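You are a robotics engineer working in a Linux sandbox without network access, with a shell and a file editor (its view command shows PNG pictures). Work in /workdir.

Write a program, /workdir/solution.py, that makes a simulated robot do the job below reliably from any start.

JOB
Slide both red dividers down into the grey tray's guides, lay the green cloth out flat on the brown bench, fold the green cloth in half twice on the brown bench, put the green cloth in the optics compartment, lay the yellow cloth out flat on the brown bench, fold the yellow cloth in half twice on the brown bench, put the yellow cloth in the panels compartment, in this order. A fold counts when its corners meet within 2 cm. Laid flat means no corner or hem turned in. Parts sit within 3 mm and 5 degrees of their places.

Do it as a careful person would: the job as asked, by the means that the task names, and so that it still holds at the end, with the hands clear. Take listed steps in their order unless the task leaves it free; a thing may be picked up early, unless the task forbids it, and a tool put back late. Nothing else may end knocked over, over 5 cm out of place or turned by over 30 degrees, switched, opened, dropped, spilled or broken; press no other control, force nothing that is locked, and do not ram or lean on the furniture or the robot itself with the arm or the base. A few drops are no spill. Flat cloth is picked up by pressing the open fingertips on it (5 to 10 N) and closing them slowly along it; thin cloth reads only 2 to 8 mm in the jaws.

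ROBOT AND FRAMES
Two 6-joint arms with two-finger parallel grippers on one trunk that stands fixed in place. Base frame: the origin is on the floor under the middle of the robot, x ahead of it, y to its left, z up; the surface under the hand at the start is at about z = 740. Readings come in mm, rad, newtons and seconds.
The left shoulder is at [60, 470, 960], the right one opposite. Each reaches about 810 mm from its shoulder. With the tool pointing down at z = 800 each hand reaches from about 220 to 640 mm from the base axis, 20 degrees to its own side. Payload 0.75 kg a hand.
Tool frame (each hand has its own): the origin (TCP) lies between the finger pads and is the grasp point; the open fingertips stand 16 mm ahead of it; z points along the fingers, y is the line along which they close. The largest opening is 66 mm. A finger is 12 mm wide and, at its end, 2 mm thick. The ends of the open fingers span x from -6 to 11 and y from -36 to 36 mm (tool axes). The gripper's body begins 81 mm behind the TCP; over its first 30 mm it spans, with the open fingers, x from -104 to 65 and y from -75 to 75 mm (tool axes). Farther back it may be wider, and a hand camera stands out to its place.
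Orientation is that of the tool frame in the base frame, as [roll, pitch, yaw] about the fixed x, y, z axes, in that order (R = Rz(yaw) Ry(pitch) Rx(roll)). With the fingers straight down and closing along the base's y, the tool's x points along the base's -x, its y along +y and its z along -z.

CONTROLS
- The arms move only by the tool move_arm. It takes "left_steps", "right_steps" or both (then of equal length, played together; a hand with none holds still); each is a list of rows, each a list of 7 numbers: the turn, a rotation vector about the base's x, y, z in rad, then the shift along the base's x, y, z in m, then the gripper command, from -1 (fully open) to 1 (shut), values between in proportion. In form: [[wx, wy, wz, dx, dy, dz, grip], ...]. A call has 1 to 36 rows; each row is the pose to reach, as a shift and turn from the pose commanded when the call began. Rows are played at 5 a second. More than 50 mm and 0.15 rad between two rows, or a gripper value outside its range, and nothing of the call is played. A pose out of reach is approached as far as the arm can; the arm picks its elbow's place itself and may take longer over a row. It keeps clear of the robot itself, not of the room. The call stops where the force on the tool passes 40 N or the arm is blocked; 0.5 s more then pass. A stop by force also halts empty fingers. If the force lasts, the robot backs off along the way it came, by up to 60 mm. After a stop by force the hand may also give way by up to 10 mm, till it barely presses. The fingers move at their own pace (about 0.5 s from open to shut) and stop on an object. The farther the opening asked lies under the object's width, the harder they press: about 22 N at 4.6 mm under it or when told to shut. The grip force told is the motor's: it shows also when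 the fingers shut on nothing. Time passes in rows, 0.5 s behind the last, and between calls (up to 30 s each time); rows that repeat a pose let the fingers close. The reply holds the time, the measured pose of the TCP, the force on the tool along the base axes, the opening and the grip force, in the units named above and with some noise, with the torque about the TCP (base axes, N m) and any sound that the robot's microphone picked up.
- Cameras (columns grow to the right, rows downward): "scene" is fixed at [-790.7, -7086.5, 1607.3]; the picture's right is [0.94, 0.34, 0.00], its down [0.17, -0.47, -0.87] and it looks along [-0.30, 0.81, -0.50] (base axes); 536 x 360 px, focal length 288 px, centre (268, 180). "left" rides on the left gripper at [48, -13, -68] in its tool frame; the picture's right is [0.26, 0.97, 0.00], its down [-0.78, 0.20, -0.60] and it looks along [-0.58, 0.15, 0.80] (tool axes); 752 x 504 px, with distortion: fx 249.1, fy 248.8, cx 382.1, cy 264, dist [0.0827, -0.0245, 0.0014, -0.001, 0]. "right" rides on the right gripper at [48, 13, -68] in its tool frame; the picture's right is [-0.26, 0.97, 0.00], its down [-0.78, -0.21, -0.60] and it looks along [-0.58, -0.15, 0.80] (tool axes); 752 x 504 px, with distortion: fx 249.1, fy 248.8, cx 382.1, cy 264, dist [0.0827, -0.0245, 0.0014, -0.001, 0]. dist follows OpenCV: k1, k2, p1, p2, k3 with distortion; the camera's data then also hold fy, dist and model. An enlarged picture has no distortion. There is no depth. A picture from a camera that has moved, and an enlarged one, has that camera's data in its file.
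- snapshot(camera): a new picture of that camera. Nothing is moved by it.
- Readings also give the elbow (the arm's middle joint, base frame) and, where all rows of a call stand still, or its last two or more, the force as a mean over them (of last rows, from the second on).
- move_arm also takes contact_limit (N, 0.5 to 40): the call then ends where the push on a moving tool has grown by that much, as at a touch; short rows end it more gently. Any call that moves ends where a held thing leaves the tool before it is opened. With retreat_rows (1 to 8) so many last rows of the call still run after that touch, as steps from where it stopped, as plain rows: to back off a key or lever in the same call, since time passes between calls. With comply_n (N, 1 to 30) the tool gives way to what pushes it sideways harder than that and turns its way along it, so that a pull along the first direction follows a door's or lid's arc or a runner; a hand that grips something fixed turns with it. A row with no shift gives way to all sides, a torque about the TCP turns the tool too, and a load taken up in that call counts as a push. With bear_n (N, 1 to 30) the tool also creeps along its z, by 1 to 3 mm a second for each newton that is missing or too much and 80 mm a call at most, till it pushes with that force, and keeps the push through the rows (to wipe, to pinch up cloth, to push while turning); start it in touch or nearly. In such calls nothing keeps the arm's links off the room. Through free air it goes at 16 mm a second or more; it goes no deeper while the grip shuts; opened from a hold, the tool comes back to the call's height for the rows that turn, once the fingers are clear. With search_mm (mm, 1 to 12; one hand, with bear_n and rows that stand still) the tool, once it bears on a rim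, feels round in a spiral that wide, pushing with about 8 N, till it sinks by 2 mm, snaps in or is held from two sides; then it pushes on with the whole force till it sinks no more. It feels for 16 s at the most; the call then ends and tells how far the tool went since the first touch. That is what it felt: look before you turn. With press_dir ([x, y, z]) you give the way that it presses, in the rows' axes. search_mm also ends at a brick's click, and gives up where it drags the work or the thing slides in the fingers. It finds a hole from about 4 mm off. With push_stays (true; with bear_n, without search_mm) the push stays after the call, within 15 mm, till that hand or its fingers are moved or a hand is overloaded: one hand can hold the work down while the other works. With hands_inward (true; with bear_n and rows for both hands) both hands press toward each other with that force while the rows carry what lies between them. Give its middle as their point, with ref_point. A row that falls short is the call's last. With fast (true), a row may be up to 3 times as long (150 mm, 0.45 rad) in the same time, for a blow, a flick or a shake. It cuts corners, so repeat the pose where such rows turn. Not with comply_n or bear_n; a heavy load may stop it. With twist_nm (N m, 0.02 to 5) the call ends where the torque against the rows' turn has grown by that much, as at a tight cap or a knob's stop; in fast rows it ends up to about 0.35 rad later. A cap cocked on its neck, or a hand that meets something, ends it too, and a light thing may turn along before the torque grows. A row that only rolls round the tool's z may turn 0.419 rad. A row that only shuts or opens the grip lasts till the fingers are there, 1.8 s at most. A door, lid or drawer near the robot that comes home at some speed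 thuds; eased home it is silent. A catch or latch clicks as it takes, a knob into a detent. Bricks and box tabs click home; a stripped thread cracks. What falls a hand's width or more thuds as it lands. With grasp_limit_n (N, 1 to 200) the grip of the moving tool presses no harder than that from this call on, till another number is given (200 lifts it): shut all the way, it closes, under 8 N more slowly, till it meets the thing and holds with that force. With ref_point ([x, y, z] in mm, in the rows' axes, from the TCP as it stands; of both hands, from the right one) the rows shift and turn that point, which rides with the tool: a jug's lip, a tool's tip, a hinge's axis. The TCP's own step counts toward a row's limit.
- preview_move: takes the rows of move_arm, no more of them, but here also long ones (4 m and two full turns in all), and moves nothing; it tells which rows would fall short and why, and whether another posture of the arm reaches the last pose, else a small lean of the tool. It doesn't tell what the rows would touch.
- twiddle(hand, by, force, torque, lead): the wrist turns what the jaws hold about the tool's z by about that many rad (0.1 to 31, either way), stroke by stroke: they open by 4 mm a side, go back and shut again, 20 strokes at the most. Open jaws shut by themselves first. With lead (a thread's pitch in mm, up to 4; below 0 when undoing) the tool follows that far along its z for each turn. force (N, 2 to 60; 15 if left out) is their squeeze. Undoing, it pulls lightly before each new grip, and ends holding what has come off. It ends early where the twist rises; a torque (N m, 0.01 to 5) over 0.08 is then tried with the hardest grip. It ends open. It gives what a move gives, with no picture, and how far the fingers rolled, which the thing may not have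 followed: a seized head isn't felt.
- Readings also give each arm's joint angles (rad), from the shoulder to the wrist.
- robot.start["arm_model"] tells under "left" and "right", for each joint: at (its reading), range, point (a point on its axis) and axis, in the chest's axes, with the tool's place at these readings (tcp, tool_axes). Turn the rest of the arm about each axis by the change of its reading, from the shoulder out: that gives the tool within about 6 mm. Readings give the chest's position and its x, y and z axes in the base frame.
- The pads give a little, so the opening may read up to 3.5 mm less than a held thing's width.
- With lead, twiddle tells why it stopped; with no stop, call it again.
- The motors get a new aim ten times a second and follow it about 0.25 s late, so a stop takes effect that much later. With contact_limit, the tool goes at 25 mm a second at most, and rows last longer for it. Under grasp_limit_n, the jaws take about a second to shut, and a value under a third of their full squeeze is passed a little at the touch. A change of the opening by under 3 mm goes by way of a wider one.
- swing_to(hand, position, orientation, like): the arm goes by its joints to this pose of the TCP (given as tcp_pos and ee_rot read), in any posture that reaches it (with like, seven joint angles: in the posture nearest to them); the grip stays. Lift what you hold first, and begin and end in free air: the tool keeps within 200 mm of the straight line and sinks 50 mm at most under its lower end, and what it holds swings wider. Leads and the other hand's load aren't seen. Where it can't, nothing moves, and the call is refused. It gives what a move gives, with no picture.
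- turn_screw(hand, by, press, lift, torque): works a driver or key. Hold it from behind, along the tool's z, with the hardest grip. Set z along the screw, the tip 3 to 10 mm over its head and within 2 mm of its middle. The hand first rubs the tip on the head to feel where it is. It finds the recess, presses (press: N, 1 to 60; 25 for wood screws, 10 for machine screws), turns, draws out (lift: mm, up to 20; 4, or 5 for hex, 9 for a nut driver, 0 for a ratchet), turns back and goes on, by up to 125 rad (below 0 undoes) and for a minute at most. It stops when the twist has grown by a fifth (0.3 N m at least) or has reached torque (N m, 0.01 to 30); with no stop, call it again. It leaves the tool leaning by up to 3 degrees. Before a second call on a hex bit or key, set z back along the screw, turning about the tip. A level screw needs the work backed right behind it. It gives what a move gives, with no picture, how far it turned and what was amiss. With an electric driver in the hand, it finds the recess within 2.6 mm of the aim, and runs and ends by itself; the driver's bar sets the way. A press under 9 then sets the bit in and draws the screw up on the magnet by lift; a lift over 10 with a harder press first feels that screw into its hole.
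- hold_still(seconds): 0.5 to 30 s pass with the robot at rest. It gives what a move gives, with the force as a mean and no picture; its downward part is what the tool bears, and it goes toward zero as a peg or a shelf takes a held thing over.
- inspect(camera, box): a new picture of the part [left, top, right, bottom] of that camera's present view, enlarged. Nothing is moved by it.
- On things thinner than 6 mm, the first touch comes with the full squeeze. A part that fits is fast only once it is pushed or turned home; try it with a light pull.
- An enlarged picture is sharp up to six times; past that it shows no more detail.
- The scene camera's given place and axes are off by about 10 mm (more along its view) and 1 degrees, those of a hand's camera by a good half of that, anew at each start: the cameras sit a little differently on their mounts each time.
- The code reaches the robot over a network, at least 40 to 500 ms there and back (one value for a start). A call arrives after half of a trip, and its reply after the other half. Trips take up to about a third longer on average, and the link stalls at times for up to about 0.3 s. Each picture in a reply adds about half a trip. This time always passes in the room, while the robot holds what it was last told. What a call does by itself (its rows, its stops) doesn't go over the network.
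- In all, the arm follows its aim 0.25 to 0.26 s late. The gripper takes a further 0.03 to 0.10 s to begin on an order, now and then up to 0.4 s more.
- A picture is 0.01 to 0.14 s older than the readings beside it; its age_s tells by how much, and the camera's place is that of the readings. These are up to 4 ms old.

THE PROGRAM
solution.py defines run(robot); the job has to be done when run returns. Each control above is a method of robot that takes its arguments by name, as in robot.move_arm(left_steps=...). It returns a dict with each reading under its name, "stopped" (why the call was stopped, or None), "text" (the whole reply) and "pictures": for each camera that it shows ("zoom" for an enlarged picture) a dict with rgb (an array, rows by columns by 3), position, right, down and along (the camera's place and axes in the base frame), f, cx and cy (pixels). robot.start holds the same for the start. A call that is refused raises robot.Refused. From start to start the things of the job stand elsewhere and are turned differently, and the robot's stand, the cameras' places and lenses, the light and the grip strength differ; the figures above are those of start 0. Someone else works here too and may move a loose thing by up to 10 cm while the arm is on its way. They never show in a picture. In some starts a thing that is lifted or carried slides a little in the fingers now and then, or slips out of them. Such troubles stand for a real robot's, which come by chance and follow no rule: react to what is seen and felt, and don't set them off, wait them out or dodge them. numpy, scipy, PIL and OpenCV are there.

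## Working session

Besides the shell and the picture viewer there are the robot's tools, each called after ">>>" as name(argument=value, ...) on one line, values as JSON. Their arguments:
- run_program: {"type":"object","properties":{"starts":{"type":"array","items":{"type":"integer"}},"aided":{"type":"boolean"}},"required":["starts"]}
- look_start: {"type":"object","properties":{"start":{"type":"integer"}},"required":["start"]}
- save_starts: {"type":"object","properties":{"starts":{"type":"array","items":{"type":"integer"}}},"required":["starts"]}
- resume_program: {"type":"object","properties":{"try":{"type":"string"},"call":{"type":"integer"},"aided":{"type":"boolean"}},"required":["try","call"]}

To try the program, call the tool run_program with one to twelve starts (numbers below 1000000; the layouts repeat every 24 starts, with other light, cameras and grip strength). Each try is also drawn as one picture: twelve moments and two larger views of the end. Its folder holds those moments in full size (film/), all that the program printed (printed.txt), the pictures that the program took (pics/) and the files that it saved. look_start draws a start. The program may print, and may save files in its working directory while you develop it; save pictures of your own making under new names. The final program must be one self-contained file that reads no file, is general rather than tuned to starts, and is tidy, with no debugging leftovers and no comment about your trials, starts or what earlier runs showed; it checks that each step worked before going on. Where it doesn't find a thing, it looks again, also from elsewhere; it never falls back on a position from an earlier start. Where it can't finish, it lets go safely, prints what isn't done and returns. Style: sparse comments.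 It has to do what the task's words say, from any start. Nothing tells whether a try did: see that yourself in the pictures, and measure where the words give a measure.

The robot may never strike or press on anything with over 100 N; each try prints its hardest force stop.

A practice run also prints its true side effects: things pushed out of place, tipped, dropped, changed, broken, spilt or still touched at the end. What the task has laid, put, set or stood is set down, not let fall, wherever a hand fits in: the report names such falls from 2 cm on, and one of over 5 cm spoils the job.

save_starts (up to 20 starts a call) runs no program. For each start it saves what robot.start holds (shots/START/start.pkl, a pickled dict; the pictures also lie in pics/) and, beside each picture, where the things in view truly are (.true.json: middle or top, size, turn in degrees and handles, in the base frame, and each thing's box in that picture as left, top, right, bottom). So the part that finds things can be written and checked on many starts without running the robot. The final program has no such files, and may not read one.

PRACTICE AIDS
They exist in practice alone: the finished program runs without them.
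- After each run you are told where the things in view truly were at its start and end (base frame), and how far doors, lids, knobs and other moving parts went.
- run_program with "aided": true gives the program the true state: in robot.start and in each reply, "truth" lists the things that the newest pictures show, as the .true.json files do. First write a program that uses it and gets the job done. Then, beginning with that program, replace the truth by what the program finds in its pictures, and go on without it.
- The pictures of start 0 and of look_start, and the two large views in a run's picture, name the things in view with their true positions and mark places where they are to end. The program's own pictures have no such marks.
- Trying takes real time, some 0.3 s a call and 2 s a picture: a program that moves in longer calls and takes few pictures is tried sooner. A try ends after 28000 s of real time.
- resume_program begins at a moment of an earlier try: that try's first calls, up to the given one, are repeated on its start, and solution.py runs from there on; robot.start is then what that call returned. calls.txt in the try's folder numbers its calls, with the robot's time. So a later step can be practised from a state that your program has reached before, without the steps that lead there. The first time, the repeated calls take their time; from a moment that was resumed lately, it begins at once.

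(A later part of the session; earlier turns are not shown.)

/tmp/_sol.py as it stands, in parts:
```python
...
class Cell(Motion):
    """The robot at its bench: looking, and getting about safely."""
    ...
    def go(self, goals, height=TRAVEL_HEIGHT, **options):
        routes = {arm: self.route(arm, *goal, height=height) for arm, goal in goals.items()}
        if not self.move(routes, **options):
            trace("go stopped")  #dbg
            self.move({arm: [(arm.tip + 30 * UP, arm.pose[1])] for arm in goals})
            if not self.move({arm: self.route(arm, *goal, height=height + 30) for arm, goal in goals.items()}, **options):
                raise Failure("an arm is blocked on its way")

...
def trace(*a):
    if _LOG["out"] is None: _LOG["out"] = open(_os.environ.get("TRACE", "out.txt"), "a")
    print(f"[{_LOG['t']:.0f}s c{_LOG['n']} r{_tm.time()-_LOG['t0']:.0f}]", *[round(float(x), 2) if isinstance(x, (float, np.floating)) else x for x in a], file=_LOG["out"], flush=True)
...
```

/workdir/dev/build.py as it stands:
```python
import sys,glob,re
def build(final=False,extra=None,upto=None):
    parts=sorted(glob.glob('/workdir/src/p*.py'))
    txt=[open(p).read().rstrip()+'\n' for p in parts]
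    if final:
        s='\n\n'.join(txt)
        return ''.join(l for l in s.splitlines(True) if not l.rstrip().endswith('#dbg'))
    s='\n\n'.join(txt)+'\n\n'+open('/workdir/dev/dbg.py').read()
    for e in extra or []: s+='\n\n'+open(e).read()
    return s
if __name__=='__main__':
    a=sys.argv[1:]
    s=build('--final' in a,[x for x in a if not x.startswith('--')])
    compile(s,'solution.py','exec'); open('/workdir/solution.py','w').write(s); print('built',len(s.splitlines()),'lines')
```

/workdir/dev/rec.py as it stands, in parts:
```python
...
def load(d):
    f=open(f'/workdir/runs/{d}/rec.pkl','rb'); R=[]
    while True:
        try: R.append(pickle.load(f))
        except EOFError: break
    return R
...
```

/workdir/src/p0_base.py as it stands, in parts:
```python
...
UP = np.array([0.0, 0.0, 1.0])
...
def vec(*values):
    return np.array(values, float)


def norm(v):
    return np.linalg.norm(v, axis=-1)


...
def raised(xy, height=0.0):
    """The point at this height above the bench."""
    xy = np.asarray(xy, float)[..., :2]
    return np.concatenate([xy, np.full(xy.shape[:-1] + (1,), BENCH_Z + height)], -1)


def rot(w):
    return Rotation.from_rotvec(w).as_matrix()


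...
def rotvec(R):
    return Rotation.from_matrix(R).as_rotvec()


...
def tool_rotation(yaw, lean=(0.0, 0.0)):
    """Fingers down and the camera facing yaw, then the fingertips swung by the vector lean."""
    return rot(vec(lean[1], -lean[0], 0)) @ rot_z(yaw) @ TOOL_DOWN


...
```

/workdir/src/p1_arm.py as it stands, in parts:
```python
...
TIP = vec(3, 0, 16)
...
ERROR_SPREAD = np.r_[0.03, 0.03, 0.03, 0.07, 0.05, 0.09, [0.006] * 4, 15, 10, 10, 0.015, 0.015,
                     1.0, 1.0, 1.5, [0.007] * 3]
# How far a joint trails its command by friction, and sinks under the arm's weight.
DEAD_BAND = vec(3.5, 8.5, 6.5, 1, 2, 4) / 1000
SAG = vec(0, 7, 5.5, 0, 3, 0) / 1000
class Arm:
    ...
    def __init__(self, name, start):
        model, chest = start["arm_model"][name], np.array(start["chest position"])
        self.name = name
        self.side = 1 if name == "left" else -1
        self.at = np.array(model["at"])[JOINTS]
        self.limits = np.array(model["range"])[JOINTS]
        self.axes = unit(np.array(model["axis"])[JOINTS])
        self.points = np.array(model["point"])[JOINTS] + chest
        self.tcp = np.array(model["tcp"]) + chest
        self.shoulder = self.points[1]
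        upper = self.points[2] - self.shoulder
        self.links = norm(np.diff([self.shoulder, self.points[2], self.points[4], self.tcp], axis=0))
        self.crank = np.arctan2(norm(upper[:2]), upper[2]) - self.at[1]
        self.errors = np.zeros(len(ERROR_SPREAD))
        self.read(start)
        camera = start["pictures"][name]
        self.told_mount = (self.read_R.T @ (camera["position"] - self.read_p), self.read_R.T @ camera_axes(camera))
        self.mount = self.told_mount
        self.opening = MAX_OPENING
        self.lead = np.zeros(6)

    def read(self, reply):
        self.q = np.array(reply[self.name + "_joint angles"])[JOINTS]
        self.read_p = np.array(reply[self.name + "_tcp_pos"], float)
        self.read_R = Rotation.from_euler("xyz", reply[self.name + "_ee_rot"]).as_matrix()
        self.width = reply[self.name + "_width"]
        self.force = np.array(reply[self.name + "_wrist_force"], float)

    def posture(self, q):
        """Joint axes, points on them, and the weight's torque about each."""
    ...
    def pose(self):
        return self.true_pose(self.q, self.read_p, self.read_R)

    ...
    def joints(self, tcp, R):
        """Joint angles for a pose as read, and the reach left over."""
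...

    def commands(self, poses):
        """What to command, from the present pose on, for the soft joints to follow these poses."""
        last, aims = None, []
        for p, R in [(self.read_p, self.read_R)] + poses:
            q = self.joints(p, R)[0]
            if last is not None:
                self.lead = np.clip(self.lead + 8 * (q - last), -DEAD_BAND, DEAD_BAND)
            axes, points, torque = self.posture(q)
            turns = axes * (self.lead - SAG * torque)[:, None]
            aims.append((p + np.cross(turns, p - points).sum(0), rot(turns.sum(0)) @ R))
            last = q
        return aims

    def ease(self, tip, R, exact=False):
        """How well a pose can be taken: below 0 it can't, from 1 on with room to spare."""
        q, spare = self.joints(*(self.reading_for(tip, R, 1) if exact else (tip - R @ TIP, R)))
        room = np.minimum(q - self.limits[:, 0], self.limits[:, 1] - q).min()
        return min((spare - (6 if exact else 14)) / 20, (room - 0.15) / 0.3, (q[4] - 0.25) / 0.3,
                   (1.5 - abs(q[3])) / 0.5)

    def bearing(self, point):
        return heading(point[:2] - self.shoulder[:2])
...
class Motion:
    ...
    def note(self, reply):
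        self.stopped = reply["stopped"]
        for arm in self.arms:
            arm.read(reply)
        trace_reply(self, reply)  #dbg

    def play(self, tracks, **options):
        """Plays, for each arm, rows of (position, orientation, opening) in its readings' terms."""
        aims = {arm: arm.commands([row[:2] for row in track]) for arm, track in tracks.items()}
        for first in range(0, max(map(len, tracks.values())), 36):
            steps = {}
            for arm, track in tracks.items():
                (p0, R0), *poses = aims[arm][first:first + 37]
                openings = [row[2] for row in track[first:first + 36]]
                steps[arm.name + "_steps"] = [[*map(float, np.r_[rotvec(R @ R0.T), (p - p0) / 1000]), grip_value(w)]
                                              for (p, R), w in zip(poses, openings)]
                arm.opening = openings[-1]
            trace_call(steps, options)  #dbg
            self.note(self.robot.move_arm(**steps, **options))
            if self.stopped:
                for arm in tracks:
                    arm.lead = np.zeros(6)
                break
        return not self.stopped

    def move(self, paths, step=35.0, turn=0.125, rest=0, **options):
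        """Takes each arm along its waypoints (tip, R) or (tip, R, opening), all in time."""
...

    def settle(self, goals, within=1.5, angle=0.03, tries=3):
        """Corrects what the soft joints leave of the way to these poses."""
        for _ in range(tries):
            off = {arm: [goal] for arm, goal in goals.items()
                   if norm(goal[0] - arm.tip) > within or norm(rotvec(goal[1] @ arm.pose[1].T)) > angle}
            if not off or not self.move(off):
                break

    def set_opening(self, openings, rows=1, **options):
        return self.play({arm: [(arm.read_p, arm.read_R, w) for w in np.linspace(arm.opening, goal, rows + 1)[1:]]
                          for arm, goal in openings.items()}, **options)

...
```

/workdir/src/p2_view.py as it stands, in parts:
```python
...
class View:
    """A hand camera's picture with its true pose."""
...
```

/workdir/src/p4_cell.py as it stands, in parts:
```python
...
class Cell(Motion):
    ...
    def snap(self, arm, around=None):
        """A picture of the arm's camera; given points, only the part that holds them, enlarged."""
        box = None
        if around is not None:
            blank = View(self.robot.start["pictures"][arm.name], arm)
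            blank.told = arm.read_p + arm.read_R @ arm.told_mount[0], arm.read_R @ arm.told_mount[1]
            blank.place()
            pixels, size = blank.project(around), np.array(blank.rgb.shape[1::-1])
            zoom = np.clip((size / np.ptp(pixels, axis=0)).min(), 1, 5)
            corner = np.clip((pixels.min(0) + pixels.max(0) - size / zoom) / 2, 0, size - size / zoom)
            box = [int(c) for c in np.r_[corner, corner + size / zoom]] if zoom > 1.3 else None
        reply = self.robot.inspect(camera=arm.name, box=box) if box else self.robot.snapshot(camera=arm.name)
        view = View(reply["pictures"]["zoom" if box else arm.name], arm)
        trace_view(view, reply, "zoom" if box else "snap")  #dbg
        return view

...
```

```bash
cd /workdir && python3 - <<'E'
import re,numpy as np
for s in (0,2,16):
    t=open(f'runs/009_start{s}/out.txt').read()
    A=np.array([[np.array(r.split(),float) for r in re.findall(r'\[([^\[\]]*)\]',b)] for b in re.findall(r'\[(\[[^s]*?\])\]',t,re.S)])
    print(s,A.shape); print(np.round(np.sqrt((A**2).mean(0)),2)); print('max',np.abs(A).max(0)[:,:3].tolist())
print(A[0],A[5])
E
```

```text
0 (8, 6, 6)
[[1.41 1.23 3.83 0.17 0.54 0.35]
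 [0.63 0.59 0.97 0.19 0.18 0.21]
 [1.48 0.86 1.67 0.17 0.35 0.12]
 [1.11 1.   1.06 0.23 0.23 0.22]
 [1.12 0.97 1.25 0.22 0.29 0.2 ]
 [1.3  0.72 2.59 0.21 0.44 0.08]]
max [[2.3, 1.8, 6.8], [1.0, 1.0, 2.1], [2.3, 1.8, 3.2], [1.7, 2.3, 2.1], [2.7, 2.2, 2.0], [2.4, 1.0, 4.4]]
2 (8, 6, 6)
[[0.98 1.29 2.55 0.19 0.32 0.22]
 [1.1  0.79 1.56 0.2  0.22 0.18]
 [0.98 1.08 1.92 0.22 0.24 0.17]
 [0.6  0.92 1.28 0.12 0.17 0.19]
 [0.57 0.58 1.57 0.12 0.12 0.18]
 [0.76 0.74 3.99 0.23 0.38 0.22]]
max [[1.9, 2.6, 4.7], [2.1, 1.3, 2.4], [1.9, 2.0, 3.4], [0.9, 1.6, 2.3], [1.1, 1.1, 2.7], [1.2, 1.3, 5.2]]
16 (8, 6, 6)
[[1.19 1.11 3.61 0.24 0.51 0.28]
 [1.   0.88 1.77 0.11 0.28 0.15]
 [0.92 0.73 1.71 0.12 0.24 0.22]
 [0.82 1.02 1.52 0.17 0.25 0.2 ]
 [1.29 0.73 1.5  0.19 0.32 0.18]
 [2.03 1.09 4.85 0.32 0.52 0.11]]
max [[2.8, 2.4, 5.9], [2.1, 1.3, 2.8], [1.4, 1.1, 2.6], [1.3, 1.6, 2.0], [2.5, 1.5, 2.5], [3.7, 2.1, 6.4]]
[[ 0.8  0.8  5.8  0.1 -0.7 -0.1]
 [-1.   1.  -0.2  0.1 -0.   0.1]
 [-0.5 -1.  -2.1 -0.1  0.3  0.1]
 [-0.  -1.3 -1.9 -0.2  0.2 -0.3]
 [-0.5 -1.5 -1.7 -0.3  0.3  0.1]
 [ 3.7  0.9  5.2  0.4 -0.8  0.1]] [[ 0.7 -0.3  0.8 -0.2 -0.2 -0.1]
 [-0.1  0.7 -1.1  0.1  0.1 -0.1]
 [-1.4  0.4 -2.5  0.1  0.3  0.4]
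 [-1.3 -1.  -2.  -0.4  0.3 -0.1]
 [ 1.2  0.6 -0.3  0.2 -0.2  0. ]
 [ 2.5 -0.3  5.8  0.2 -0.6 -0.2]]
```

```bash
cd /workdir && cat > dev/x2.py <<'E'
def run(robot):
    c=Cell(robot); r=c.right
    p=vec(500,-300,820); R=tool_rotation(1.57)
    c.go({r:(p,R)},height=130)
    def watch(tag,p0,n=6):
        e=[r.read_p-p0]; 
        for i in range(n): c.note(robot.hold_still(seconds=0.5)); e.append(r.read_p-p0)
        trace(tag,' '.join(str(np.round(x,1)) for x in e))
    watch('arrive',p-R@TIP,10)
    for d in [(0,0,-10)]*3+[(0,0,2)]*7+[(0,0,-20),(0,0,20),(10,0,0),(10,0,0),(-2,0,0),(-2,0,0),(-2,0,0),(-2,0,0),(0,10,0),(0,10,0),(0,-2,0),(0,-2,0),(0,-2,0),(0,-2,0)]:
        p0=r.read_p; q0=r.joints(r.read_p,r.read_R)[0]
        c.note(robot.move_arm(right_steps=[[0,0,0,*(np.array(d)/1000),-1]])); watch(d,p0,4)
        trace('      dq',np.round(1000*(r.joints(r.read_p,r.read_R)[0]-q0),1),'cmd',np.round(1000*(r.joints(p0+d,R)[0]-r.joints(p0,R)[0]),1),r.force)
E
python3 dev/build.py dev/x2.py
```

```text
built 918 lines
```

>>> run_program(starts=[16], aided=true)

```text
start 16: the program ran to its end; ended at 172 s after 131 calls; force stops 0; side effects: none; picture: runs/010_start16/film.png
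truly, at the start (base frame, mm): divider middle [413.0, -40.0, 762.0], turned 82.0 degrees; divider middle [647.0, 96.0, 762.0], turned 143.0 degrees; green cloth middle [377.0, 423.0, 758.0], its own corners [[397.0, 409.0, 741.0], [362.0, 348.0, 743.0], [385.0, 439.0, 793.0], [414.0, 539.0, 742.0]], 27% lying open; brown bench top [635.0, 50.0, 740.0], turned -90.0 degrees; optics compartment top [415.0, -260.0, 744.0], turned -90.0 degrees; yellow cloth middle [596.0, 260.0, 755.0], its own corners [[640.0, 383.0, 741.0], [594.0, 282.0, 741.0], [565.0, 177.0, 741.0], [554.0, 314.0, 758.0]], 32% lying open; panels compartment top [639.0, -260.0, 744.0], turned -90.0 degrees; cloth tray middle [527.0, -260.0, 757.0], turned -90.0 degrees
truly, at the end (base frame, mm): divider middle [413.0, -40.0, 762.0], turned 82.0 degrees; divider middle [647.0, 96.0, 762.0], turned 143.0 degrees; green cloth middle [377.0, 423.0, 758.0], its own corners [[397.0, 409.0, 741.0], [362.0, 348.0, 743.0], [385.0, 439.0, 793.0], [414.0, 539.0, 742.0]], 27% lying open; brown bench top [635.0, 50.0, 740.0], turned -90.0 degrees; optics compartment top [415.0, -260.0, 744.0], turned -90.0 degrees; yellow cloth middle [596.0, 260.0, 755.0], its own corners [[640.0, 383.0, 741.0], [594.0, 282.0, 741.0], [565.0, 177.0, 741.0], [554.0, 314.0, 758.0]], 32% lying open; panels compartment top [639.0, -260.0, 744.0], turned -90.0 degrees; cloth tray middle [527.0, -260.0, 757.0], turned -90.0 degrees
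```

```bash
cd /workdir && cat runs/010_start16/out.txt | cut -d']' -f2-
```

```text
 arrive [1.4 0.3 0.8] [ 1.   0.2 -0.2] [ 0.6 -0.1 -0.7] [-0.  -0.3 -0.7] [-0.2 -0.4 -0.9] [-0.2 -0.5 -1.1] [-0.4 -0.4 -1.4] [-0.5 -0.5 -1.6] [-0.6 -0.6 -1.7] [-0.7 -0.7 -1.9] [-0.4 -0.8 -1.9]
 (0, 0, -10) [ 1.6  0.8 -7.9] [ 1.5  0.6 -8.3] [ 1.5  0.3 -8.5] [ 1.3  0.2 -8.7] [ 1.2  0.1 -9. ]
       dq [ -0.6  18.    1.9  -0.5 -20.8   0.8] cmd [  0.   16.9   7.7   0.  -24.7   0. ] [-0.3  0.7  0.4]
 (0, 0, -10) [ 0.2 -0.1 -8.9] [ 0.  -0.2 -9.2] [-0.3 -0.1 -9.3] [-0.5 -0.2 -9.6] [ -0.7  -0.1 -10. ]
       dq [  0.3  15.6  10.3  -0.1 -25.9   0.6] cmd [  0.   17.5   6.7   0.  -24.2   0. ] [-0.4  0.8  0.9]
 (0, 0, -10) [ 1.2  0.3 -8.7] [ 0.8  0.2 -9.1] [ 0.6  0.  -9.4] [ 0.4  0.1 -9.9] [  0.2   0.  -10.2]
       dq [  0.2  18.1   6.6  -1.  -26.6   0.9] cmd [  0.   18.2   5.6   0.  -23.8   0. ] [-0.3  1.1  0.3]
 (0, 0, 2) [-0.8 -0.3 -0.3] [-0.9 -0.4 -0.4] [-1.  -0.4 -0.6] [-1.1 -0.5 -0.7] [-1.2 -0.5 -0.8]
       dq [-0.4  0.6  2.   1.1  2.4 -2.1] cmd [ 0.  -3.7 -1.   0.   4.7  0. ] [-0.1  0.7  0.5]
 (0, 0, 2) [-0.6 -0.5  0. ] [-0.7 -0.6  0. ] [-0.8 -0.6  0. ] [-0.8 -0.6  0. ] [-0.8 -0.6  0. ]
       dq [-0.7  0.9 -1.8  0.5  7.3 -0. ] cmd [ 0.  -3.7 -1.   0.   4.7  0. ] [ 0.2  0.8 -0.1]
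 (0, 0, 2) [-0.8 -0.2  0. ] [-0.9 -0.2  0.1] [-0.8 -0.2  0.2] [-0.8 -0.2  0.3] [-0.8 -0.2  0.3]
       dq [ 0.5 -0.9  0.5 -0.9  3.9  1. ] cmd [ 0.  -3.7 -1.   0.   4.7  0. ] [ 0.5 -0.2 -1.3]
 (0, 0, 2) [-0.5 -0.3  0.1] [-0.4 -0.3  0.2] [-0.5 -0.6  0.4] [-0.5 -0.6  0.5] [-0.4 -0.6  0.7]
       dq [-0.6 -2.2  1.4 -0.7  2.1 -1.3] cmd [ 0.  -3.7 -1.   0.   4.7  0. ] [ 0.9 -0.3 -0.5]
 (0, 0, 2) [-0.6 -0.4 -0.2] [-0.4 -0.4  0. ] [-0.3 -0.4  0.1] [-0.3 -0.4  0.3] [-0.3 -0.1  0.5]
       dq [ 0.2  0.7 -3.3 -0.4  7.   0.4] cmd [ 0.  -3.7 -1.   0.   4.7  0. ] [ 1.8  0.  -0.7]
 (0, 0, 2) [-1.1 -0.4  0.4] [-1.  -0.4  0.6] [-0.9 -0.4  0.9] [-0.8 -0.4  0.8] [-0.7 -0.4  1. ]
       dq [-0.6 -3.   1.7  0.9  3.1 -1. ] cmd [ 0.  -3.7 -1.   0.   4.7  0. ] [ 0.4  0.5 -0.6]
 (0, 0, 2) [-0.8 -0.2  0.3] [-0.6 -0.1  0.6] [-0.4 -0.3  0.9] [-0.2 -0.2  1.2] [-0.1 -0.1  1.4]
       dq [ 0.2 -0.9 -3.8 -0.9  8.2  0.7] cmd [ 0.  -3.7 -1.1  0.   4.8  0. ] [ 0.1  0.8 -0.9]
 (0, 0, -20) [ 5.   2.1 -7.2] [ 5.   2.1 -8.5] [ 4.8  2.  -8.8] [ 4.6  1.9 -9. ] [ 4.3  2.  -9.1]
       dq [ -0.3  16.4   5.4   2.3 -46.4  -0.4] cmd [  0.   38.3   8.4   0.  -46.7   0. ] [0.2 0.4 1. ]
 (0, 0, 20) [-6.3 -2.6  5.9] [-6.1 -2.5  6.5] [-5.9 -2.4  6.9] [-5.8 -2.5  6.9] [-5.6 -2.4  7.3]
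       dq [  0.6 -14.3  -2.   -2.7  45.4   2.1] cmd [  0.  -36.5 -10.9   0.   47.4   0. ] [ 1.3  1.1 -0.6]
 (10, 0, 0) [9.5 3.9 9.3] [9.8 3.9 9.4] [10.2  3.8  9.3] [10.5  3.7  9.4] [10.7  3.7  9.5]
       dq [ -0.9   4.  -45.2  -0.   21.9  -3.3] cmd [ -7.6  26.1 -49.2   0.   23.1  -7.6] [-2.4 -0.9  0.5]
 (10, 0, 0) [ 9.2 -0.5  0.3] [ 9.5 -0.5  0.4] [ 9.8 -0.6  0.6] [10.  -0.6  0.6] [10.2 -0.6  0.6]
       dq [ -8.8  26.4 -51.6   0.1  25.2  -8. ] cmd [ -7.4  27.4 -51.2   0.   23.8  -7.4] [-2.3 -1.3  0.7]
 (-2, 0, 0) [0.4 0.  0. ] [ 0.4 -0.1 -0.1] [ 0.4 -0.2 -0.2] [ 0.4 -0.2 -0.2] [ 0.4 -0.3 -0.3]
       dq [-1.5  0.3  0.5  1.7 -2.5 -2.3] cmd [ 1.5 -5.6 10.4 -0.  -4.8  1.5] [-1.  -0.1  0.9]
 (-2, 0, 0) [ 0.  0. -1.] [-0.2 -0.1 -1.2] [-0.4 -0.2 -1.3] [-0.5 -0.3 -1.4] [-0.8 -0.5 -1.5]
       dq [-0.2 -0.8  7.3 -0.5 -7.6  1.1] cmd [ 1.5 -5.6 10.4  0.  -4.9  1.5] [ 1.8  0.6 -0.2]
 (-2, 0, 0) [-1.7 -0.7 -1.7] [-1.9 -0.8 -1.8] [-2.1 -0.9 -1.9] [-2.2 -0.9 -1.9] [-2.5 -0.7 -1.9]
       dq [ 0.3 -0.5  8.3  0.4 -1.3 -0.8] cmd [ 1.5 -5.5 10.4  0.  -4.8  1.5] [2.  0.8 0.2]
 (-2, 0, 0) [-2.  -0.8 -1.9] [-2.2 -0.8 -1.9] [-2.4 -0.8 -1.9] [-2.5 -0.9 -1.9] [-2.3 -0.9 -1.7]
       dq [ 0.3 -2.2 10.8 -0.9 -5.   0.8] cmd [ 1.5 -5.5 10.3  0.  -4.8  1.5] [ 2.5  0.1 -0.8]
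 (0, 10, 0) [-2.3  8.   0.9] [-2.1  8.2  1.2] [-1.8  8.4  1.3] [-1.6  8.3  1.5] [-1.4  8.4  1.7]
       dq [17.4  1.6 -9.7 -0.2  7.2 16.4] cmd [ 19.3  10.6 -19.9   0.    9.3  19.3] [-2.6 -1.9  0. ]
 (0, 10, 0) [-0.4  9.7  3.1] [ 0.1 10.1  3.5] [ 0.3 10.4  3.3] [ 0.5 10.5  3.4] [ 0.7 10.6  3.4]
       dq [ 19.7   4.3 -21.3  -0.3  10.8  19.7] cmd [ 19.1  11.1 -20.9   0.    9.8  19.1] [-2.5 -1.3  1.2]
 (0, -2, 0) [0.1 0.1 0.1] [0.3 0.2 0. ] [0.3 0.2 0. ] [0.4 0.2 0. ] [0.5 0.2 0. ]
       dq [ 0.1  1.1 -2.  -0.4  0.   0.3] cmd [-3.8 -2.3  4.3  0.  -2.  -3.8] [-1.9 -1.3  0.7]
 (0, -2, 0) [ 0.3  0.1 -0.1] [ 0.6  0.  -0.4] [ 0.5 -0.2 -0.5] [ 0.4 -0.3 -0.6] [ 0.4 -0.4 -0.7]
       dq [-1.5  0.2  2.4  1.1 -5.3 -2. ] cmd [-3.8 -2.3  4.3  0.  -2.  -3.8] [-0.2  0.1  0.2]
 (0, -2, 0) [-0.2 -0.2  0.1] [-0.3 -0.4  0. ] [-0.4 -0.5 -0.1] [-0.4 -0.7 -0.2] [-0.6 -1.  -0.4]
       dq [-1.  -0.6  2.6 -1.2  0.6 -0.4] cmd [-3.8 -2.3  4.3  0.  -2.  -3.8] [1.1 0.  0.7]
 (0, -2, 0) [ 1.  -1.2 -0.1] [ 0.9 -1.4 -0.2] [ 0.8 -1.6 -0.4] [ 0.5 -1.8 -0.6] [ 0.4 -2.  -0.7]
       dq [-4.1 -0.   2.7 -0.  -2.7 -4.1] cmd [-3.8 -2.3  4.3 -0.  -2.  -3.8] [1.6 1.2 0.1]
```

```bash
cd /workdir && python3 - <<'E'
s=open('src/p1_arm.py').read()
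s=s.replace("DEAD_BAND = vec(3.5, 8.5, 6.5, 1, 2, 4) / 1000","DEAD_BAND = vec(4.5, 10.5, 7.5, 1, 2, 4) / 1000")
s=s.replace('''        self.errors = np.zeros(len(ERROR_SPREAD))
        self.read(start)
''','''        self.errors = np.zeros(len(ERROR_SPREAD))
        self.read(start)
        self.lead, self.aimed = np.zeros(6), self.fine_q
''')
s=s.replace('''        self.lead = np.zeros(6)

    def read(''','''
    def read(''')
s=s.replace('''        self.width = reply[self.name + "_width"]
''','''        self.fine_q = self.joints(self.read_p, self.read_R)[0]
        self.width = reply[self.name + "_width"]
''')
a=s.index('    def commands(self'); b=s.index('    def ease(self')
s=s[:a]+'''    def commands(self, poses):
        """The present command, then those under which the soft joints follow these poses."""
        self.lead = np.clip(self.lead + self.aimed - self.fine_q, -DEAD_BAND, DEAD_BAND)
        self.aimed, aims = self.fine_q, []
        for p, R in [(self.read_p, self.read_R)] + poses:
            q = self.joints(p, R)[0]
            self.lead = np.clip(self.lead + 8 * (q - self.aimed), -DEAD_BAND, DEAD_BAND)
            self.aimed = q
            axes, points, torque = self.posture(q)
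            turns = axes * (self.lead - SAG * torque)[:, None]
            aims.append((p + np.cross(turns, p - points).sum(0), rot(turns.sum(0)) @ R))
        return aims

    def arrived(self, origin, stopped):
        """A joint that has moved far trails by its dead band, wherever it came to rest."""
        slid = np.clip(np.abs(self.fine_q - origin) / (5 * DEAD_BAND), 0, 1)
        self.aimed = self.aimed + slid * (self.fine_q - self.aimed)
        if stopped:
            self.lead, self.aimed = np.zeros(6), self.fine_q

'''+s[b:]
s=s.replace('''        aims = {arm: arm.commands(''','''        origins = {arm: arm.fine_q for arm in tracks}
        aims = {arm: arm.commands(''')
s=s.replace('''            if self.stopped:
                for arm in tracks:
                    arm.lead = np.zeros(6)
                break
''','''            if self.stopped:
                break
        for arm in tracks:
            arm.arrived(origins[arm], self.stopped)
''')
open('src/p1_arm.py','w').write(s)
s=open('src/p4_cell.py').read()
s=s.replace('''        view = View(reply["pictures"]''','''        arm.read(reply)
        view = View(reply["pictures"]''')
open('src/p4_cell.py','w').write(s)
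E
cat > dev/x2.py <<'E'
def run(robot):
    c=Cell(robot); r=c.right
    rng=np.random.default_rng(1)
    for k in range(8):
        yaw=1.57*(1 if k<4 else -1)
        p=raised(vec(500+rng.uniform(-50,50),-350+rng.uniform(-150,150)),rng.uniform(70,90)); R=tool_rotation(yaw)
        c.go({r:(p,R)},height=130,rest=1)
        e=[np.r_[r.tip-p,np.degrees(rotvec(r.pose[1]@R.T))]]
        for i in range(3):
            c.move({r:[(p,R)]},rest=1); e.append(np.r_[r.tip-p,np.degrees(rotvec(r.pose[1]@R.T))])
        for i in range(3):
            p=p-5*UP; c.move({r:[(p,R)]},rest=1); e.append(np.r_[r.tip-p,np.degrees(rotvec(r.pose[1]@R.T))])
        trace('\n',np.round(np.array(e),1))
E
cat > dev/t8.py <<'E'
import re,numpy as np,glob,sys
for f in sorted(glob.glob(f'/workdir/runs/{sys.argv[1]}_*/out.txt')):
    t=open(f).read()
    A=np.array([[np.array(r.split(),float) for r in re.findall(r'\[([^\[\]]*)\]',b)] for b in re.findall(r'\[(\[[^s]*?\])\]',t,re.S)])
    print(f,A.shape); print(np.c_[np.round(np.sqrt((A**2).mean(0)),2),np.abs(A).max(0)[:,:3],np.round(A.mean(0)[:,:3],1)])
E
python3 dev/build.py dev/x2.py
```

```text
built 928 lines
```

>>> run_program(starts=[0,2,16], aided=true)

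```text
start 0: the program ran to its end; ended at 72 s after 56 calls; force stops 0; side effects: none; picture: runs/011_start0/film.png
truly, at the start (base frame, mm): divider middle [439.0, 32.0, 762.0], turned -54.0 degrees; divider middle [332.0, -16.0, 762.0], turned 86.0 degrees; green cloth middle [424.0, 390.0, 760.0], its own corners [[414.0, 370.0, 741.0], [377.0, 331.0, 744.0], [416.0, 279.0, 756.0], [491.0, 452.0, 741.0]], 30% lying open; brown bench top [635.0, 50.0, 740.0], turned -90.0 degrees; yellow cloth middle [626.0, 289.0, 758.0], its own corners [[574.0, 374.0, 743.0], [599.0, 297.0, 741.0], [616.0, 204.0, 741.0], [611.0, 346.0, 760.0]], 22% lying open; panels compartment top [639.0, -260.0, 744.0], turned -90.0 degrees; cloth tray middle [527.0, -260.0, 757.0], turned -90.0 degrees
truly, at the end (base frame, mm): divider middle [439.0, 32.0, 762.0], turned -54.0 degrees; divider middle [332.0, -16.0, 762.0], turned 86.0 degrees; green cloth middle [424.0, 390.0, 760.0], its own corners [[414.0, 370.0, 741.0], [377.0, 331.0, 744.0], [416.0, 279.0, 756.0], [491.0, 452.0, 741.0]], 30% lying open; optics compartment top [415.0, -260.0, 744.0], turned -90.0 degrees; yellow cloth middle [626.0, 289.0, 758.0], its own corners [[574.0, 374.0, 743.0], [599.0, 297.0, 741.0], [616.0, 204.0, 741.0], [611.0, 346.0, 760.0]], 22% lying open; panels compartment top [639.0, -260.0, 744.0], turned -90.0 degrees; cloth tray middle [527.0, -260.0, 757.0], turned -90.0 degrees

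start 2: the program ran to its end; ended at 77 s after 56 calls; force stops 0; side effects: none; picture: runs/011_start2/film.png
truly, at the start (base frame, mm): divider middle [332.0, 27.0, 762.0], turned -128.0 degrees; divider middle [565.0, 40.0, 762.0], turned 172.0 degrees; green cloth middle [329.0, 439.0, 757.0], its own corners [[324.0, 431.0, 740.0], [302.0, 369.0, 769.0], [338.0, 326.0, 742.0], [394.0, 522.0, 742.0]], 29% lying open; brown bench top [585.0, 100.0, 740.0], turned -90.0 degrees; optics compartment top [365.0, -210.0, 744.0], turned -90.0 degrees; yellow cloth middle [524.0, 314.0, 759.0], its own corners [[449.0, 371.0, 745.0], [516.0, 328.0, 740.0], [550.0, 214.0, 741.0], [478.0, 325.0, 759.0]], 24% lying open; panels compartment top [589.0, -210.0, 744.0], turned -90.0 degrees
truly, at the end (base frame, mm): divider middle [332.0, 27.0, 762.0], turned -128.0 degrees; divider middle [565.0, 40.0, 762.0], turned 172.0 degrees; green cloth middle [329.0, 439.0, 757.0], its own corners [[324.0, 431.0, 740.0], [302.0, 369.0, 769.0], [338.0, 326.0, 742.0], [394.0, 522.0, 742.0]], 29% lying open; brown bench top [585.0, 100.0, 740.0], turned -90.0 degrees; optics compartment top [365.0, -210.0, 744.0], turned -90.0 degrees; yellow cloth middle [524.0, 314.0, 759.0], its own corners [[449.0, 371.0, 745.0], [516.0, 328.0, 740.0], [550.0, 214.0, 741.0], [478.0, 325.0, 759.0]], 24% lying open; panels compartment top [589.0, -210.0, 744.0], turned -90.0 degrees; cloth tray middle [477.0, -210.0, 757.0], turned -90.0 degrees

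start 16: the program ran to its end; ended at 88 s after 56 calls; force stops 0; side effects: none; picture: runs/011_start16/film.png
truly, at the start (base frame, mm): divider middle [413.0, -40.0, 762.0], turned 82.0 degrees; divider middle [647.0, 96.0, 762.0], turned 143.0 degrees; green cloth middle [377.0, 423.0, 758.0], its own corners [[397.0, 409.0, 741.0], [362.0, 348.0, 743.0], [385.0, 439.0, 793.0], [414.0, 539.0, 742.0]], 27% lying open; brown bench top [635.0, 50.0, 740.0], turned -90.0 degrees; optics compartment top [415.0, -260.0, 744.0], turned -90.0 degrees; yellow cloth middle [596.0, 260.0, 755.0], its own corners [[640.0, 383.0, 741.0], [594.0, 282.0, 741.0], [565.0, 177.0, 741.0], [554.0, 314.0, 758.0]], 32% lying open; panels compartment top [639.0, -260.0, 744.0], turned -90.0 degrees; cloth tray middle [527.0, -260.0, 757.0], turned -90.0 degrees
truly, at the end (base frame, mm): divider middle [413.0, -40.0, 762.0], turned 82.0 degrees; green cloth middle [377.0, 423.0, 758.0], its own corners [[397.0, 409.0, 741.0], [362.0, 348.0, 743.0], [385.0, 439.0, 793.0], [414.0, 539.0, 742.0]], 27% lying open; brown bench top [635.0, 50.0, 740.0], turned -90.0 degrees; optics compartment top [415.0, -260.0, 744.0], turned -90.0 degrees; yellow cloth middle [596.0, 260.0, 755.0], its own corners [[640.0, 383.0, 741.0], [594.0, 282.0, 741.0], [565.0, 177.0, 741.0], [554.0, 314.0, 758.0]], 32% lying open; panels compartment top [639.0, -260.0, 744.0], turned -90.0 degrees; cloth tray middle [527.0, -260.0, 757.0], turned -90.0 degrees
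```

```bash
cd /workdir && python3 dev/t8.py 011
```

```text
/workdir/runs/011_start0/out.txt (8, 7, 6)
[[ 1.04  1.51  1.44  0.15  0.31  0.09  1.9   2.7   2.5  -0.8  -0.1  -0.8 ]
 [ 0.72  1.08  0.93  0.1   0.35  0.13  1.1   1.9   2.   -0.6   0.2  -0.6 ]
 [ 1.26  1.2   0.92  0.17  0.14  0.14  2.6   2.6   2.    0.7   0.3  -0.4 ]
 [ 1.41  0.74  1.4   0.12  0.31  0.13  2.6   1.7   2.1   0.6  -0.2  -0.  ]
 [ 0.66  0.48  1.36  0.12  0.25  0.15  1.1   0.9   2.3  -0.    0.1   0.6 ]
 [ 1.24  0.51  0.87  0.14  0.26  0.13  2.8   0.9   1.6  -0.2  -0.1  -0.  ]
 [ 1.09  0.87  1.16  0.26  0.22  0.15  3.    1.4   2.6  -0.5  -0.2  -0.8 ]]
/workdir/runs/011_start16/out.txt (8, 7, 6)
[[ 0.95  2.03  1.57  0.24  0.33  0.22  1.6   4.5   3.   -0.7  -0.2  -1.2 ]
 [ 0.59  0.81  1.    0.14  0.39  0.19  1.    1.6   1.7  -0.4  -0.2  -0.8 ]
 [ 1.35  0.86  1.53  0.11  0.19  0.2   2.1   1.4   3.6   1.2  -0.1  -0.5 ]
 [ 1.    0.8   0.69  0.09  0.27  0.08  1.6   1.2   1.6   0.2   0.   -0.2 ]
 [ 0.76  0.98  1.97  0.24  0.29  0.16  1.3   1.6   3.6   0.3   0.2   1.4 ]
 [ 1.01  0.82  1.06  0.18  0.24  0.1   1.5   1.8   1.4  -0.6  -0.   -0.6 ]
 [ 1.48  0.89  1.09  0.18  0.4   0.13  3.1   1.6   2.   -1.1  -0.2  -0.6 ]]
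/workdir/runs/011_start2/out.txt (8, 7, 6)
[[ 1.07  0.97  1.49  0.2   0.26  0.2   2.1   1.7   3.4  -0.7  -0.2  -0.8 ]
 [ 1.19  1.27  1.3   0.14  0.14  0.26  2.8   3.    2.    0.4  -0.2  -0.8 ]
 [ 0.89  1.27  0.89  0.17  0.17  0.12  1.5   2.6   1.7   0.6   0.4  -0.5 ]
 [ 1.21  1.02  1.03  0.15  0.24  0.16  2.3   1.6   1.9  -0.5  -0.4  -0.3 ]
 [ 0.53  0.52  1.68  0.14  0.29  0.07  1.    1.    2.7   0.   -0.2   1.5 ]
 [ 1.23  0.8   0.9   0.13  0.34  0.07  1.7   1.3   1.5  -0.8   0.1  -0.6 ]
 [ 0.93  0.58  0.91  0.14  0.25  0.07  1.9   1.3   1.4  -0.4  -0.   -0.5 ]]
```

```bash
cd /workdir && sed -i 's/self.lead + 8 \* (q - self.aimed)/self.lead + GAIN * (q - self.aimed)/' src/p1_arm.py && cat > dev/x2.py <<'E'
GAIN=8
def run(robot):
    global GAIN, DEAD_BAND
    c=Cell(robot); r=c.right
    D=DEAD_BAND
    for GAIN,k in ((3,1.0),(3,0.85),(1.5,0.9),(5,0.75)):
      DEAD_BAND=D*k; E=[]
      rng=np.random.default_rng(1)
      for k2 in range(6):
        yaw=1.57
        p=raised(vec(500+rng.uniform(-50,50),-350+rng.uniform(-150,150)),rng.uniform(70,90)); R=tool_rotation(yaw)
        c.go({r:(p,R)},height=130,rest=1)
        e=[r.tip-p]
        for i in range(3):
            c.move({r:[(p,R)]},rest=1); e.append(r.tip-p)
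        for i in range(3):
            p=p-5*UP; c.move({r:[(p,R)]},rest=1); e.append(r.tip-p)
        E.append(e)
      trace(GAIN,k,'\n',np.round(np.sqrt((np.array(E)**2).mean(0)),1).T)
E
python3 dev/build.py dev/x2.py
```

```text
built 934 lines
```

>>> run_program(starts=[2,16])

```text
start 2: the program ran to its end; ended at 213 s after 168 calls; force stops 0; side effects: none; picture: runs/012_start2/film.png
truly, at the start (base frame, mm): divider middle [332.0, 27.0, 762.0], turned -128.0 degrees; divider middle [565.0, 40.0, 762.0], turned 172.0 degrees; green cloth middle [329.0, 439.0, 757.0], its own corners [[324.0, 431.0, 740.0], [302.0, 369.0, 769.0], [338.0, 326.0, 742.0], [394.0, 522.0, 742.0]], 29% lying open; brown bench top [585.0, 100.0, 740.0], turned -90.0 degrees; optics compartment top [365.0, -210.0, 744.0], turned -90.0 degrees; yellow cloth middle [524.0, 314.0, 759.0], its own corners [[449.0, 371.0, 745.0], [516.0, 328.0, 740.0], [550.0, 214.0, 741.0], [478.0, 325.0, 759.0]], 24% lying open; panels compartment top [589.0, -210.0, 744.0], turned -90.0 degrees
truly, at the end (base frame, mm): divider middle [332.0, 27.0, 762.0], turned -128.0 degrees; divider middle [565.0, 40.0, 762.0], turned 172.0 degrees; green cloth middle [329.0, 439.0, 757.0], its own corners [[324.0, 431.0, 740.0], [302.0, 369.0, 769.0], [338.0, 326.0, 742.0], [394.0, 522.0, 742.0]], 29% lying open; brown bench top [585.0, 100.0, 740.0], turned -90.0 degrees; optics compartment top [365.0, -210.0, 744.0], turned -90.0 degrees; yellow cloth middle [524.0, 314.0, 759.0], its own corners [[449.0, 371.0, 745.0], [516.0, 328.0, 740.0], [550.0, 214.0, 741.0], [478.0, 325.0, 759.0]], 24% lying open; panels compartment top [589.0, -210.0, 744.0], turned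 -90.0 degrees; cloth tray middle [477.0, -210.0, 757.0], turned -90.0 degrees

start 16: the program ran to its end; ended at 243 s after 168 calls; force stops 0; side effects: none; picture: runs/012_start16/film.png
truly, at the start (base frame, mm): divider middle [413.0, -40.0, 762.0], turned 82.0 degrees; divider middle [647.0, 96.0, 762.0], turned 143.0 degrees; green cloth middle [377.0, 423.0, 758.0], its own corners [[397.0, 409.0, 741.0], [362.0, 348.0, 743.0], [385.0, 439.0, 793.0], [414.0, 539.0, 742.0]], 27% lying open; brown bench top [635.0, 50.0, 740.0], turned -90.0 degrees; optics compartment top [415.0, -260.0, 744.0], turned -90.0 degrees; yellow cloth middle [596.0, 260.0, 755.0], its own corners [[640.0, 383.0, 741.0], [594.0, 282.0, 741.0], [565.0, 177.0, 741.0], [554.0, 314.0, 758.0]], 32% lying open; panels compartment top [639.0, -260.0, 744.0], turned -90.0 degrees; cloth tray middle [527.0, -260.0, 757.0], turned -90.0 degrees
truly, at the end (base frame, mm): divider middle [413.0, -40.0, 762.0], turned 82.0 degrees; divider middle [647.0, 96.0, 762.0], turned 143.0 degrees; green cloth middle [377.0, 423.0, 758.0], its own corners [[397.0, 409.0, 741.0], [362.0, 348.0, 743.0], [385.0, 439.0, 793.0], [414.0, 539.0, 742.0]], 27% lying open; brown bench top [635.0, 50.0, 740.0], turned -90.0 degrees; optics compartment top [415.0, -260.0, 744.0], turned -90.0 degrees; yellow cloth middle [596.0, 260.0, 755.0], its own corners [[640.0, 383.0, 741.0], [594.0, 282.0, 741.0], [565.0, 177.0, 741.0], [554.0, 314.0, 758.0]], 32% lying open; panels compartment top [639.0, -260.0, 744.0], turned -90.0 degrees; cloth tray middle [527.0, -260.0, 757.0], turned -90.0 degrees
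```

```bash
cd /workdir && paste runs/012_start2/out.txt runs/012_start16/out.txt
```

```text
[54s c42 r30] 3 1.0 	[61s c42 r34] 3 1.0 
 [[2.  1.3 1.  1.3 0.8 0.8 1.3]	 [[1.2 1.1 1.1 1.1 2.1 1.9 0.8]
 [1.3 1.1 0.7 0.6 1.1 0.6 0.5]	 [0.9 0.5 0.4 0.8 0.7 1.1 0.4]
 [2.2 1.6 1.5 1.4 2.7 1.1 1.2]]	 [1.4 1.4 0.8 0.7 3.  2.5 1.2]]
[107s c84 r67] 3 0.85 	[122s c84 r81] 3 0.85 
 [[1.2 0.7 1.  1.5 1.1 1.1 1.2]	 [[1.4 1.  1.7 0.6 1.7 0.8 0.6]
 [1.2 0.4 1.1 0.7 1.2 1.1 0.5]	 [1.8 0.8 0.9 0.6 0.8 0.4 0.4]
 [2.5 1.6 1.2 1.  2.9 1.1 1.5]]	 [2.2 1.9 1.8 1.  3.1 0.9 1.1]]
[160s c126 r118] 1.5 0.9 	[183s c126 r139] 1.5 0.9 
 [[1.2 1.5 1.2 1.2 2.2 1.4 1.3]	 [[1.6 1.7 1.1 1.3 2.  0.6 0.5]
 [2.2 0.7 0.8 0.8 0.9 0.9 0.7]	 [2.  1.4 0.9 1.1 0.8 0.5 0.9]
 [2.  1.5 1.6 1.5 3.3 1.  1.1]]	 [2.6 1.4 0.8 1.  2.9 1.1 0.4]]
[213s c168 r166] 5 0.75 	[243s c168 r209] 5 0.75 
 [[1.5 1.2 1.4 1.4 1.5 1.2 1. ]	 [[1.7 1.3 0.5 0.5 1.9 1.  1. ]
 [1.7 1.1 1.2 1.  0.9 0.4 0.5]	 [1.9 1.1 1.1 1.2 0.7 1.  1.4]
 [3.2 1.4 1.4 1.6 2.7 1.8 1. ]]	 [2.5 1.5 1.1 0.8 3.5 1.  0.8]]
```

```bash
cd /workdir && sed -i 's/self.lead + GAIN \* (q - self.aimed)/self.lead + 6 * (q - self.aimed)/; s/DEAD_BAND = vec(4.5, 10.5, 7.5, 1, 2, 4)/DEAD_BAND = vec(4.3, 10, 7, 1, 2, 4)/' src/p1_arm.py && python3 - <<'E'
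s=open('/workdir/src/p1_arm.py').read()
a=s.index('    def settle(self'); b=s.index('    def set_opening')
s=s[:a]+'''    def settle(self, goals, within=1.5, tries=3):
        """Corrects what the soft joints leave of the way to these poses; height counts less."""
        for _ in range(tries):
            off = {arm: [goal] for arm, goal in goals.items() if norm((goal[0] - arm.tip) * [1, 1, 0.5]) > within}
            if not off or not self.move(off, rest=1):
                break

'''+s[b:]
open('/workdir/src/p1_arm.py','w').write(s)
E
cat > dev/t9.py <<'E'
import json,glob,numpy as np
for s in range(24):
  D={};Y=None
  for f in sorted(glob.glob(f'/workdir/shots/{s}/**/*.true.json',recursive=True)):
    d=json.load(open(f))
    for t in (d if isinstance(d,list) else d.get('things',d)):
        if t['name']=='divider': D[tuple(t['centre'][:2])]=t['yaw']
        if t['name']=='brown bench': B=t['top']
  out=[]
  L=list(D.items())
  for c,y in L:
    a=np.array([np.cos(np.radians(y)),np.sin(np.radians(y))]); c=np.array(c)
    out.append((c.astype(int).tolist(),int(y),int(min(np.linalg.norm(c+k*41*a-[60,-470]) for k in (1,-1))),int(min(np.linalg.norm(c+k*41*a-[60,470]) for k in (1,-1)))))
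  gap=None
  if len(L)==2:
    P=[np.array(c)+np.outer(np.linspace(-89,89,30),[np.cos(np.radians(y)),np.sin(np.radians(y))]) for c,y in L]
    gap=int(np.linalg.norm(P[0][:,None]-P[1],axis=2).min())
  print(s,B[:2],out,gap)
E
python3 dev/t9.py
```

```text
0 [635.0, 50.0] [([439, 32], -54, 618, 538), ([332, -16], 86, 493, 523)] 57
1 [585.0, -100.0] [([394, -157], 166, 436, 683), ([550, -75], -170, 593, 712)] 81
2 [585.0, 100.0] [([332, 27], -128, 526, 506), ([565, 40], 172, 693, 629)] 100
3 [585.0, 0.0] [([328, -45], 97, 471, 542), ([509, -60], -122, 568, 683)] 123
4 [585.0, 0.0] [([348, -4], 78, 509, 525), ([535, -49], 160, 616, 667)] 104
5 [635.0, -50.0] [([350, -11], 100, 513, 523), ([544, 9], -57, 673, 628)] 159
6 [585.0, 100.0] [([454, 35], -102, 603, 563), ([299, 126], 86, 603, 387)] 158
7 [585.0, -100.0] [([621, -181], 29, 590, 851), ([371, -127], -99, 429, 640)] 185
8 [585.0, -100.0] [([566, -99], 116, 621, 722), ([397, -89], 47, 467, 642)] 69
9 [635.0, -50.0] [([384, -64], 53, 478, 610), ([601, -64], 173, 647, 728)] 96
10 [585.0, -100.0] [([347, -170], -118, 375, 677), ([599, -83], -105, 632, 752)] 200
11 [585.0, -200.0] [([369, -267], -118, 334, 773), ([606, -326], 129, 549, 924)] 155
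12 [585.0, -200.0] [([387, 73], -81, 603, 479), ([535, -1], -42, 666, 627)] 78
13 [585.0, 0.0] [([390, -28], -103, 514, 569), ([582, 58], 81, 709, 645)] 169
14 [635.0, -50.0] [([445, -54], -76, 545, 612), ([642, -131], 73, 644, 817)] 165
15 [585.0, -100.0] [([376, -197], 106, 402, 697), ([522, -126], 94, 554, 720)] 141
16 [635.0, 50.0] [([413, -40], 82, 521, 590), ([647, 96], 143, 809, 655)] 181
17 [635.0, 50.0] [([563, -49], -82, 635, 690), ([382, -78], 40, 467, 630)] 107
18 [585.0, 0.0] [([517, 47], -106, 653, 605), ([351, -4], -56, 534, 515)] 99
19 [635.0, -50.0] [([475, -174], -23, 489, 732), ([373, -23], 60, 504, 566)] 75
20 [585.0, 0.0] [([320, -43], 57, 458, 555), ([483, -47], 32, 558, 664)] 101
21 [585.0, 0.0] [([529, -5], 92, 633, 637), ([358, -48], -56, 503, 556)] 127
22 [585.0, 0.0] [([522, -41], 173, 604, 658), ([458, 75], 49, 634, 559)] 51
23 [585.0, 0.0] [([314, -75], -117, 428, 576), ([531, -10], 110, 642, 635)] 161
```

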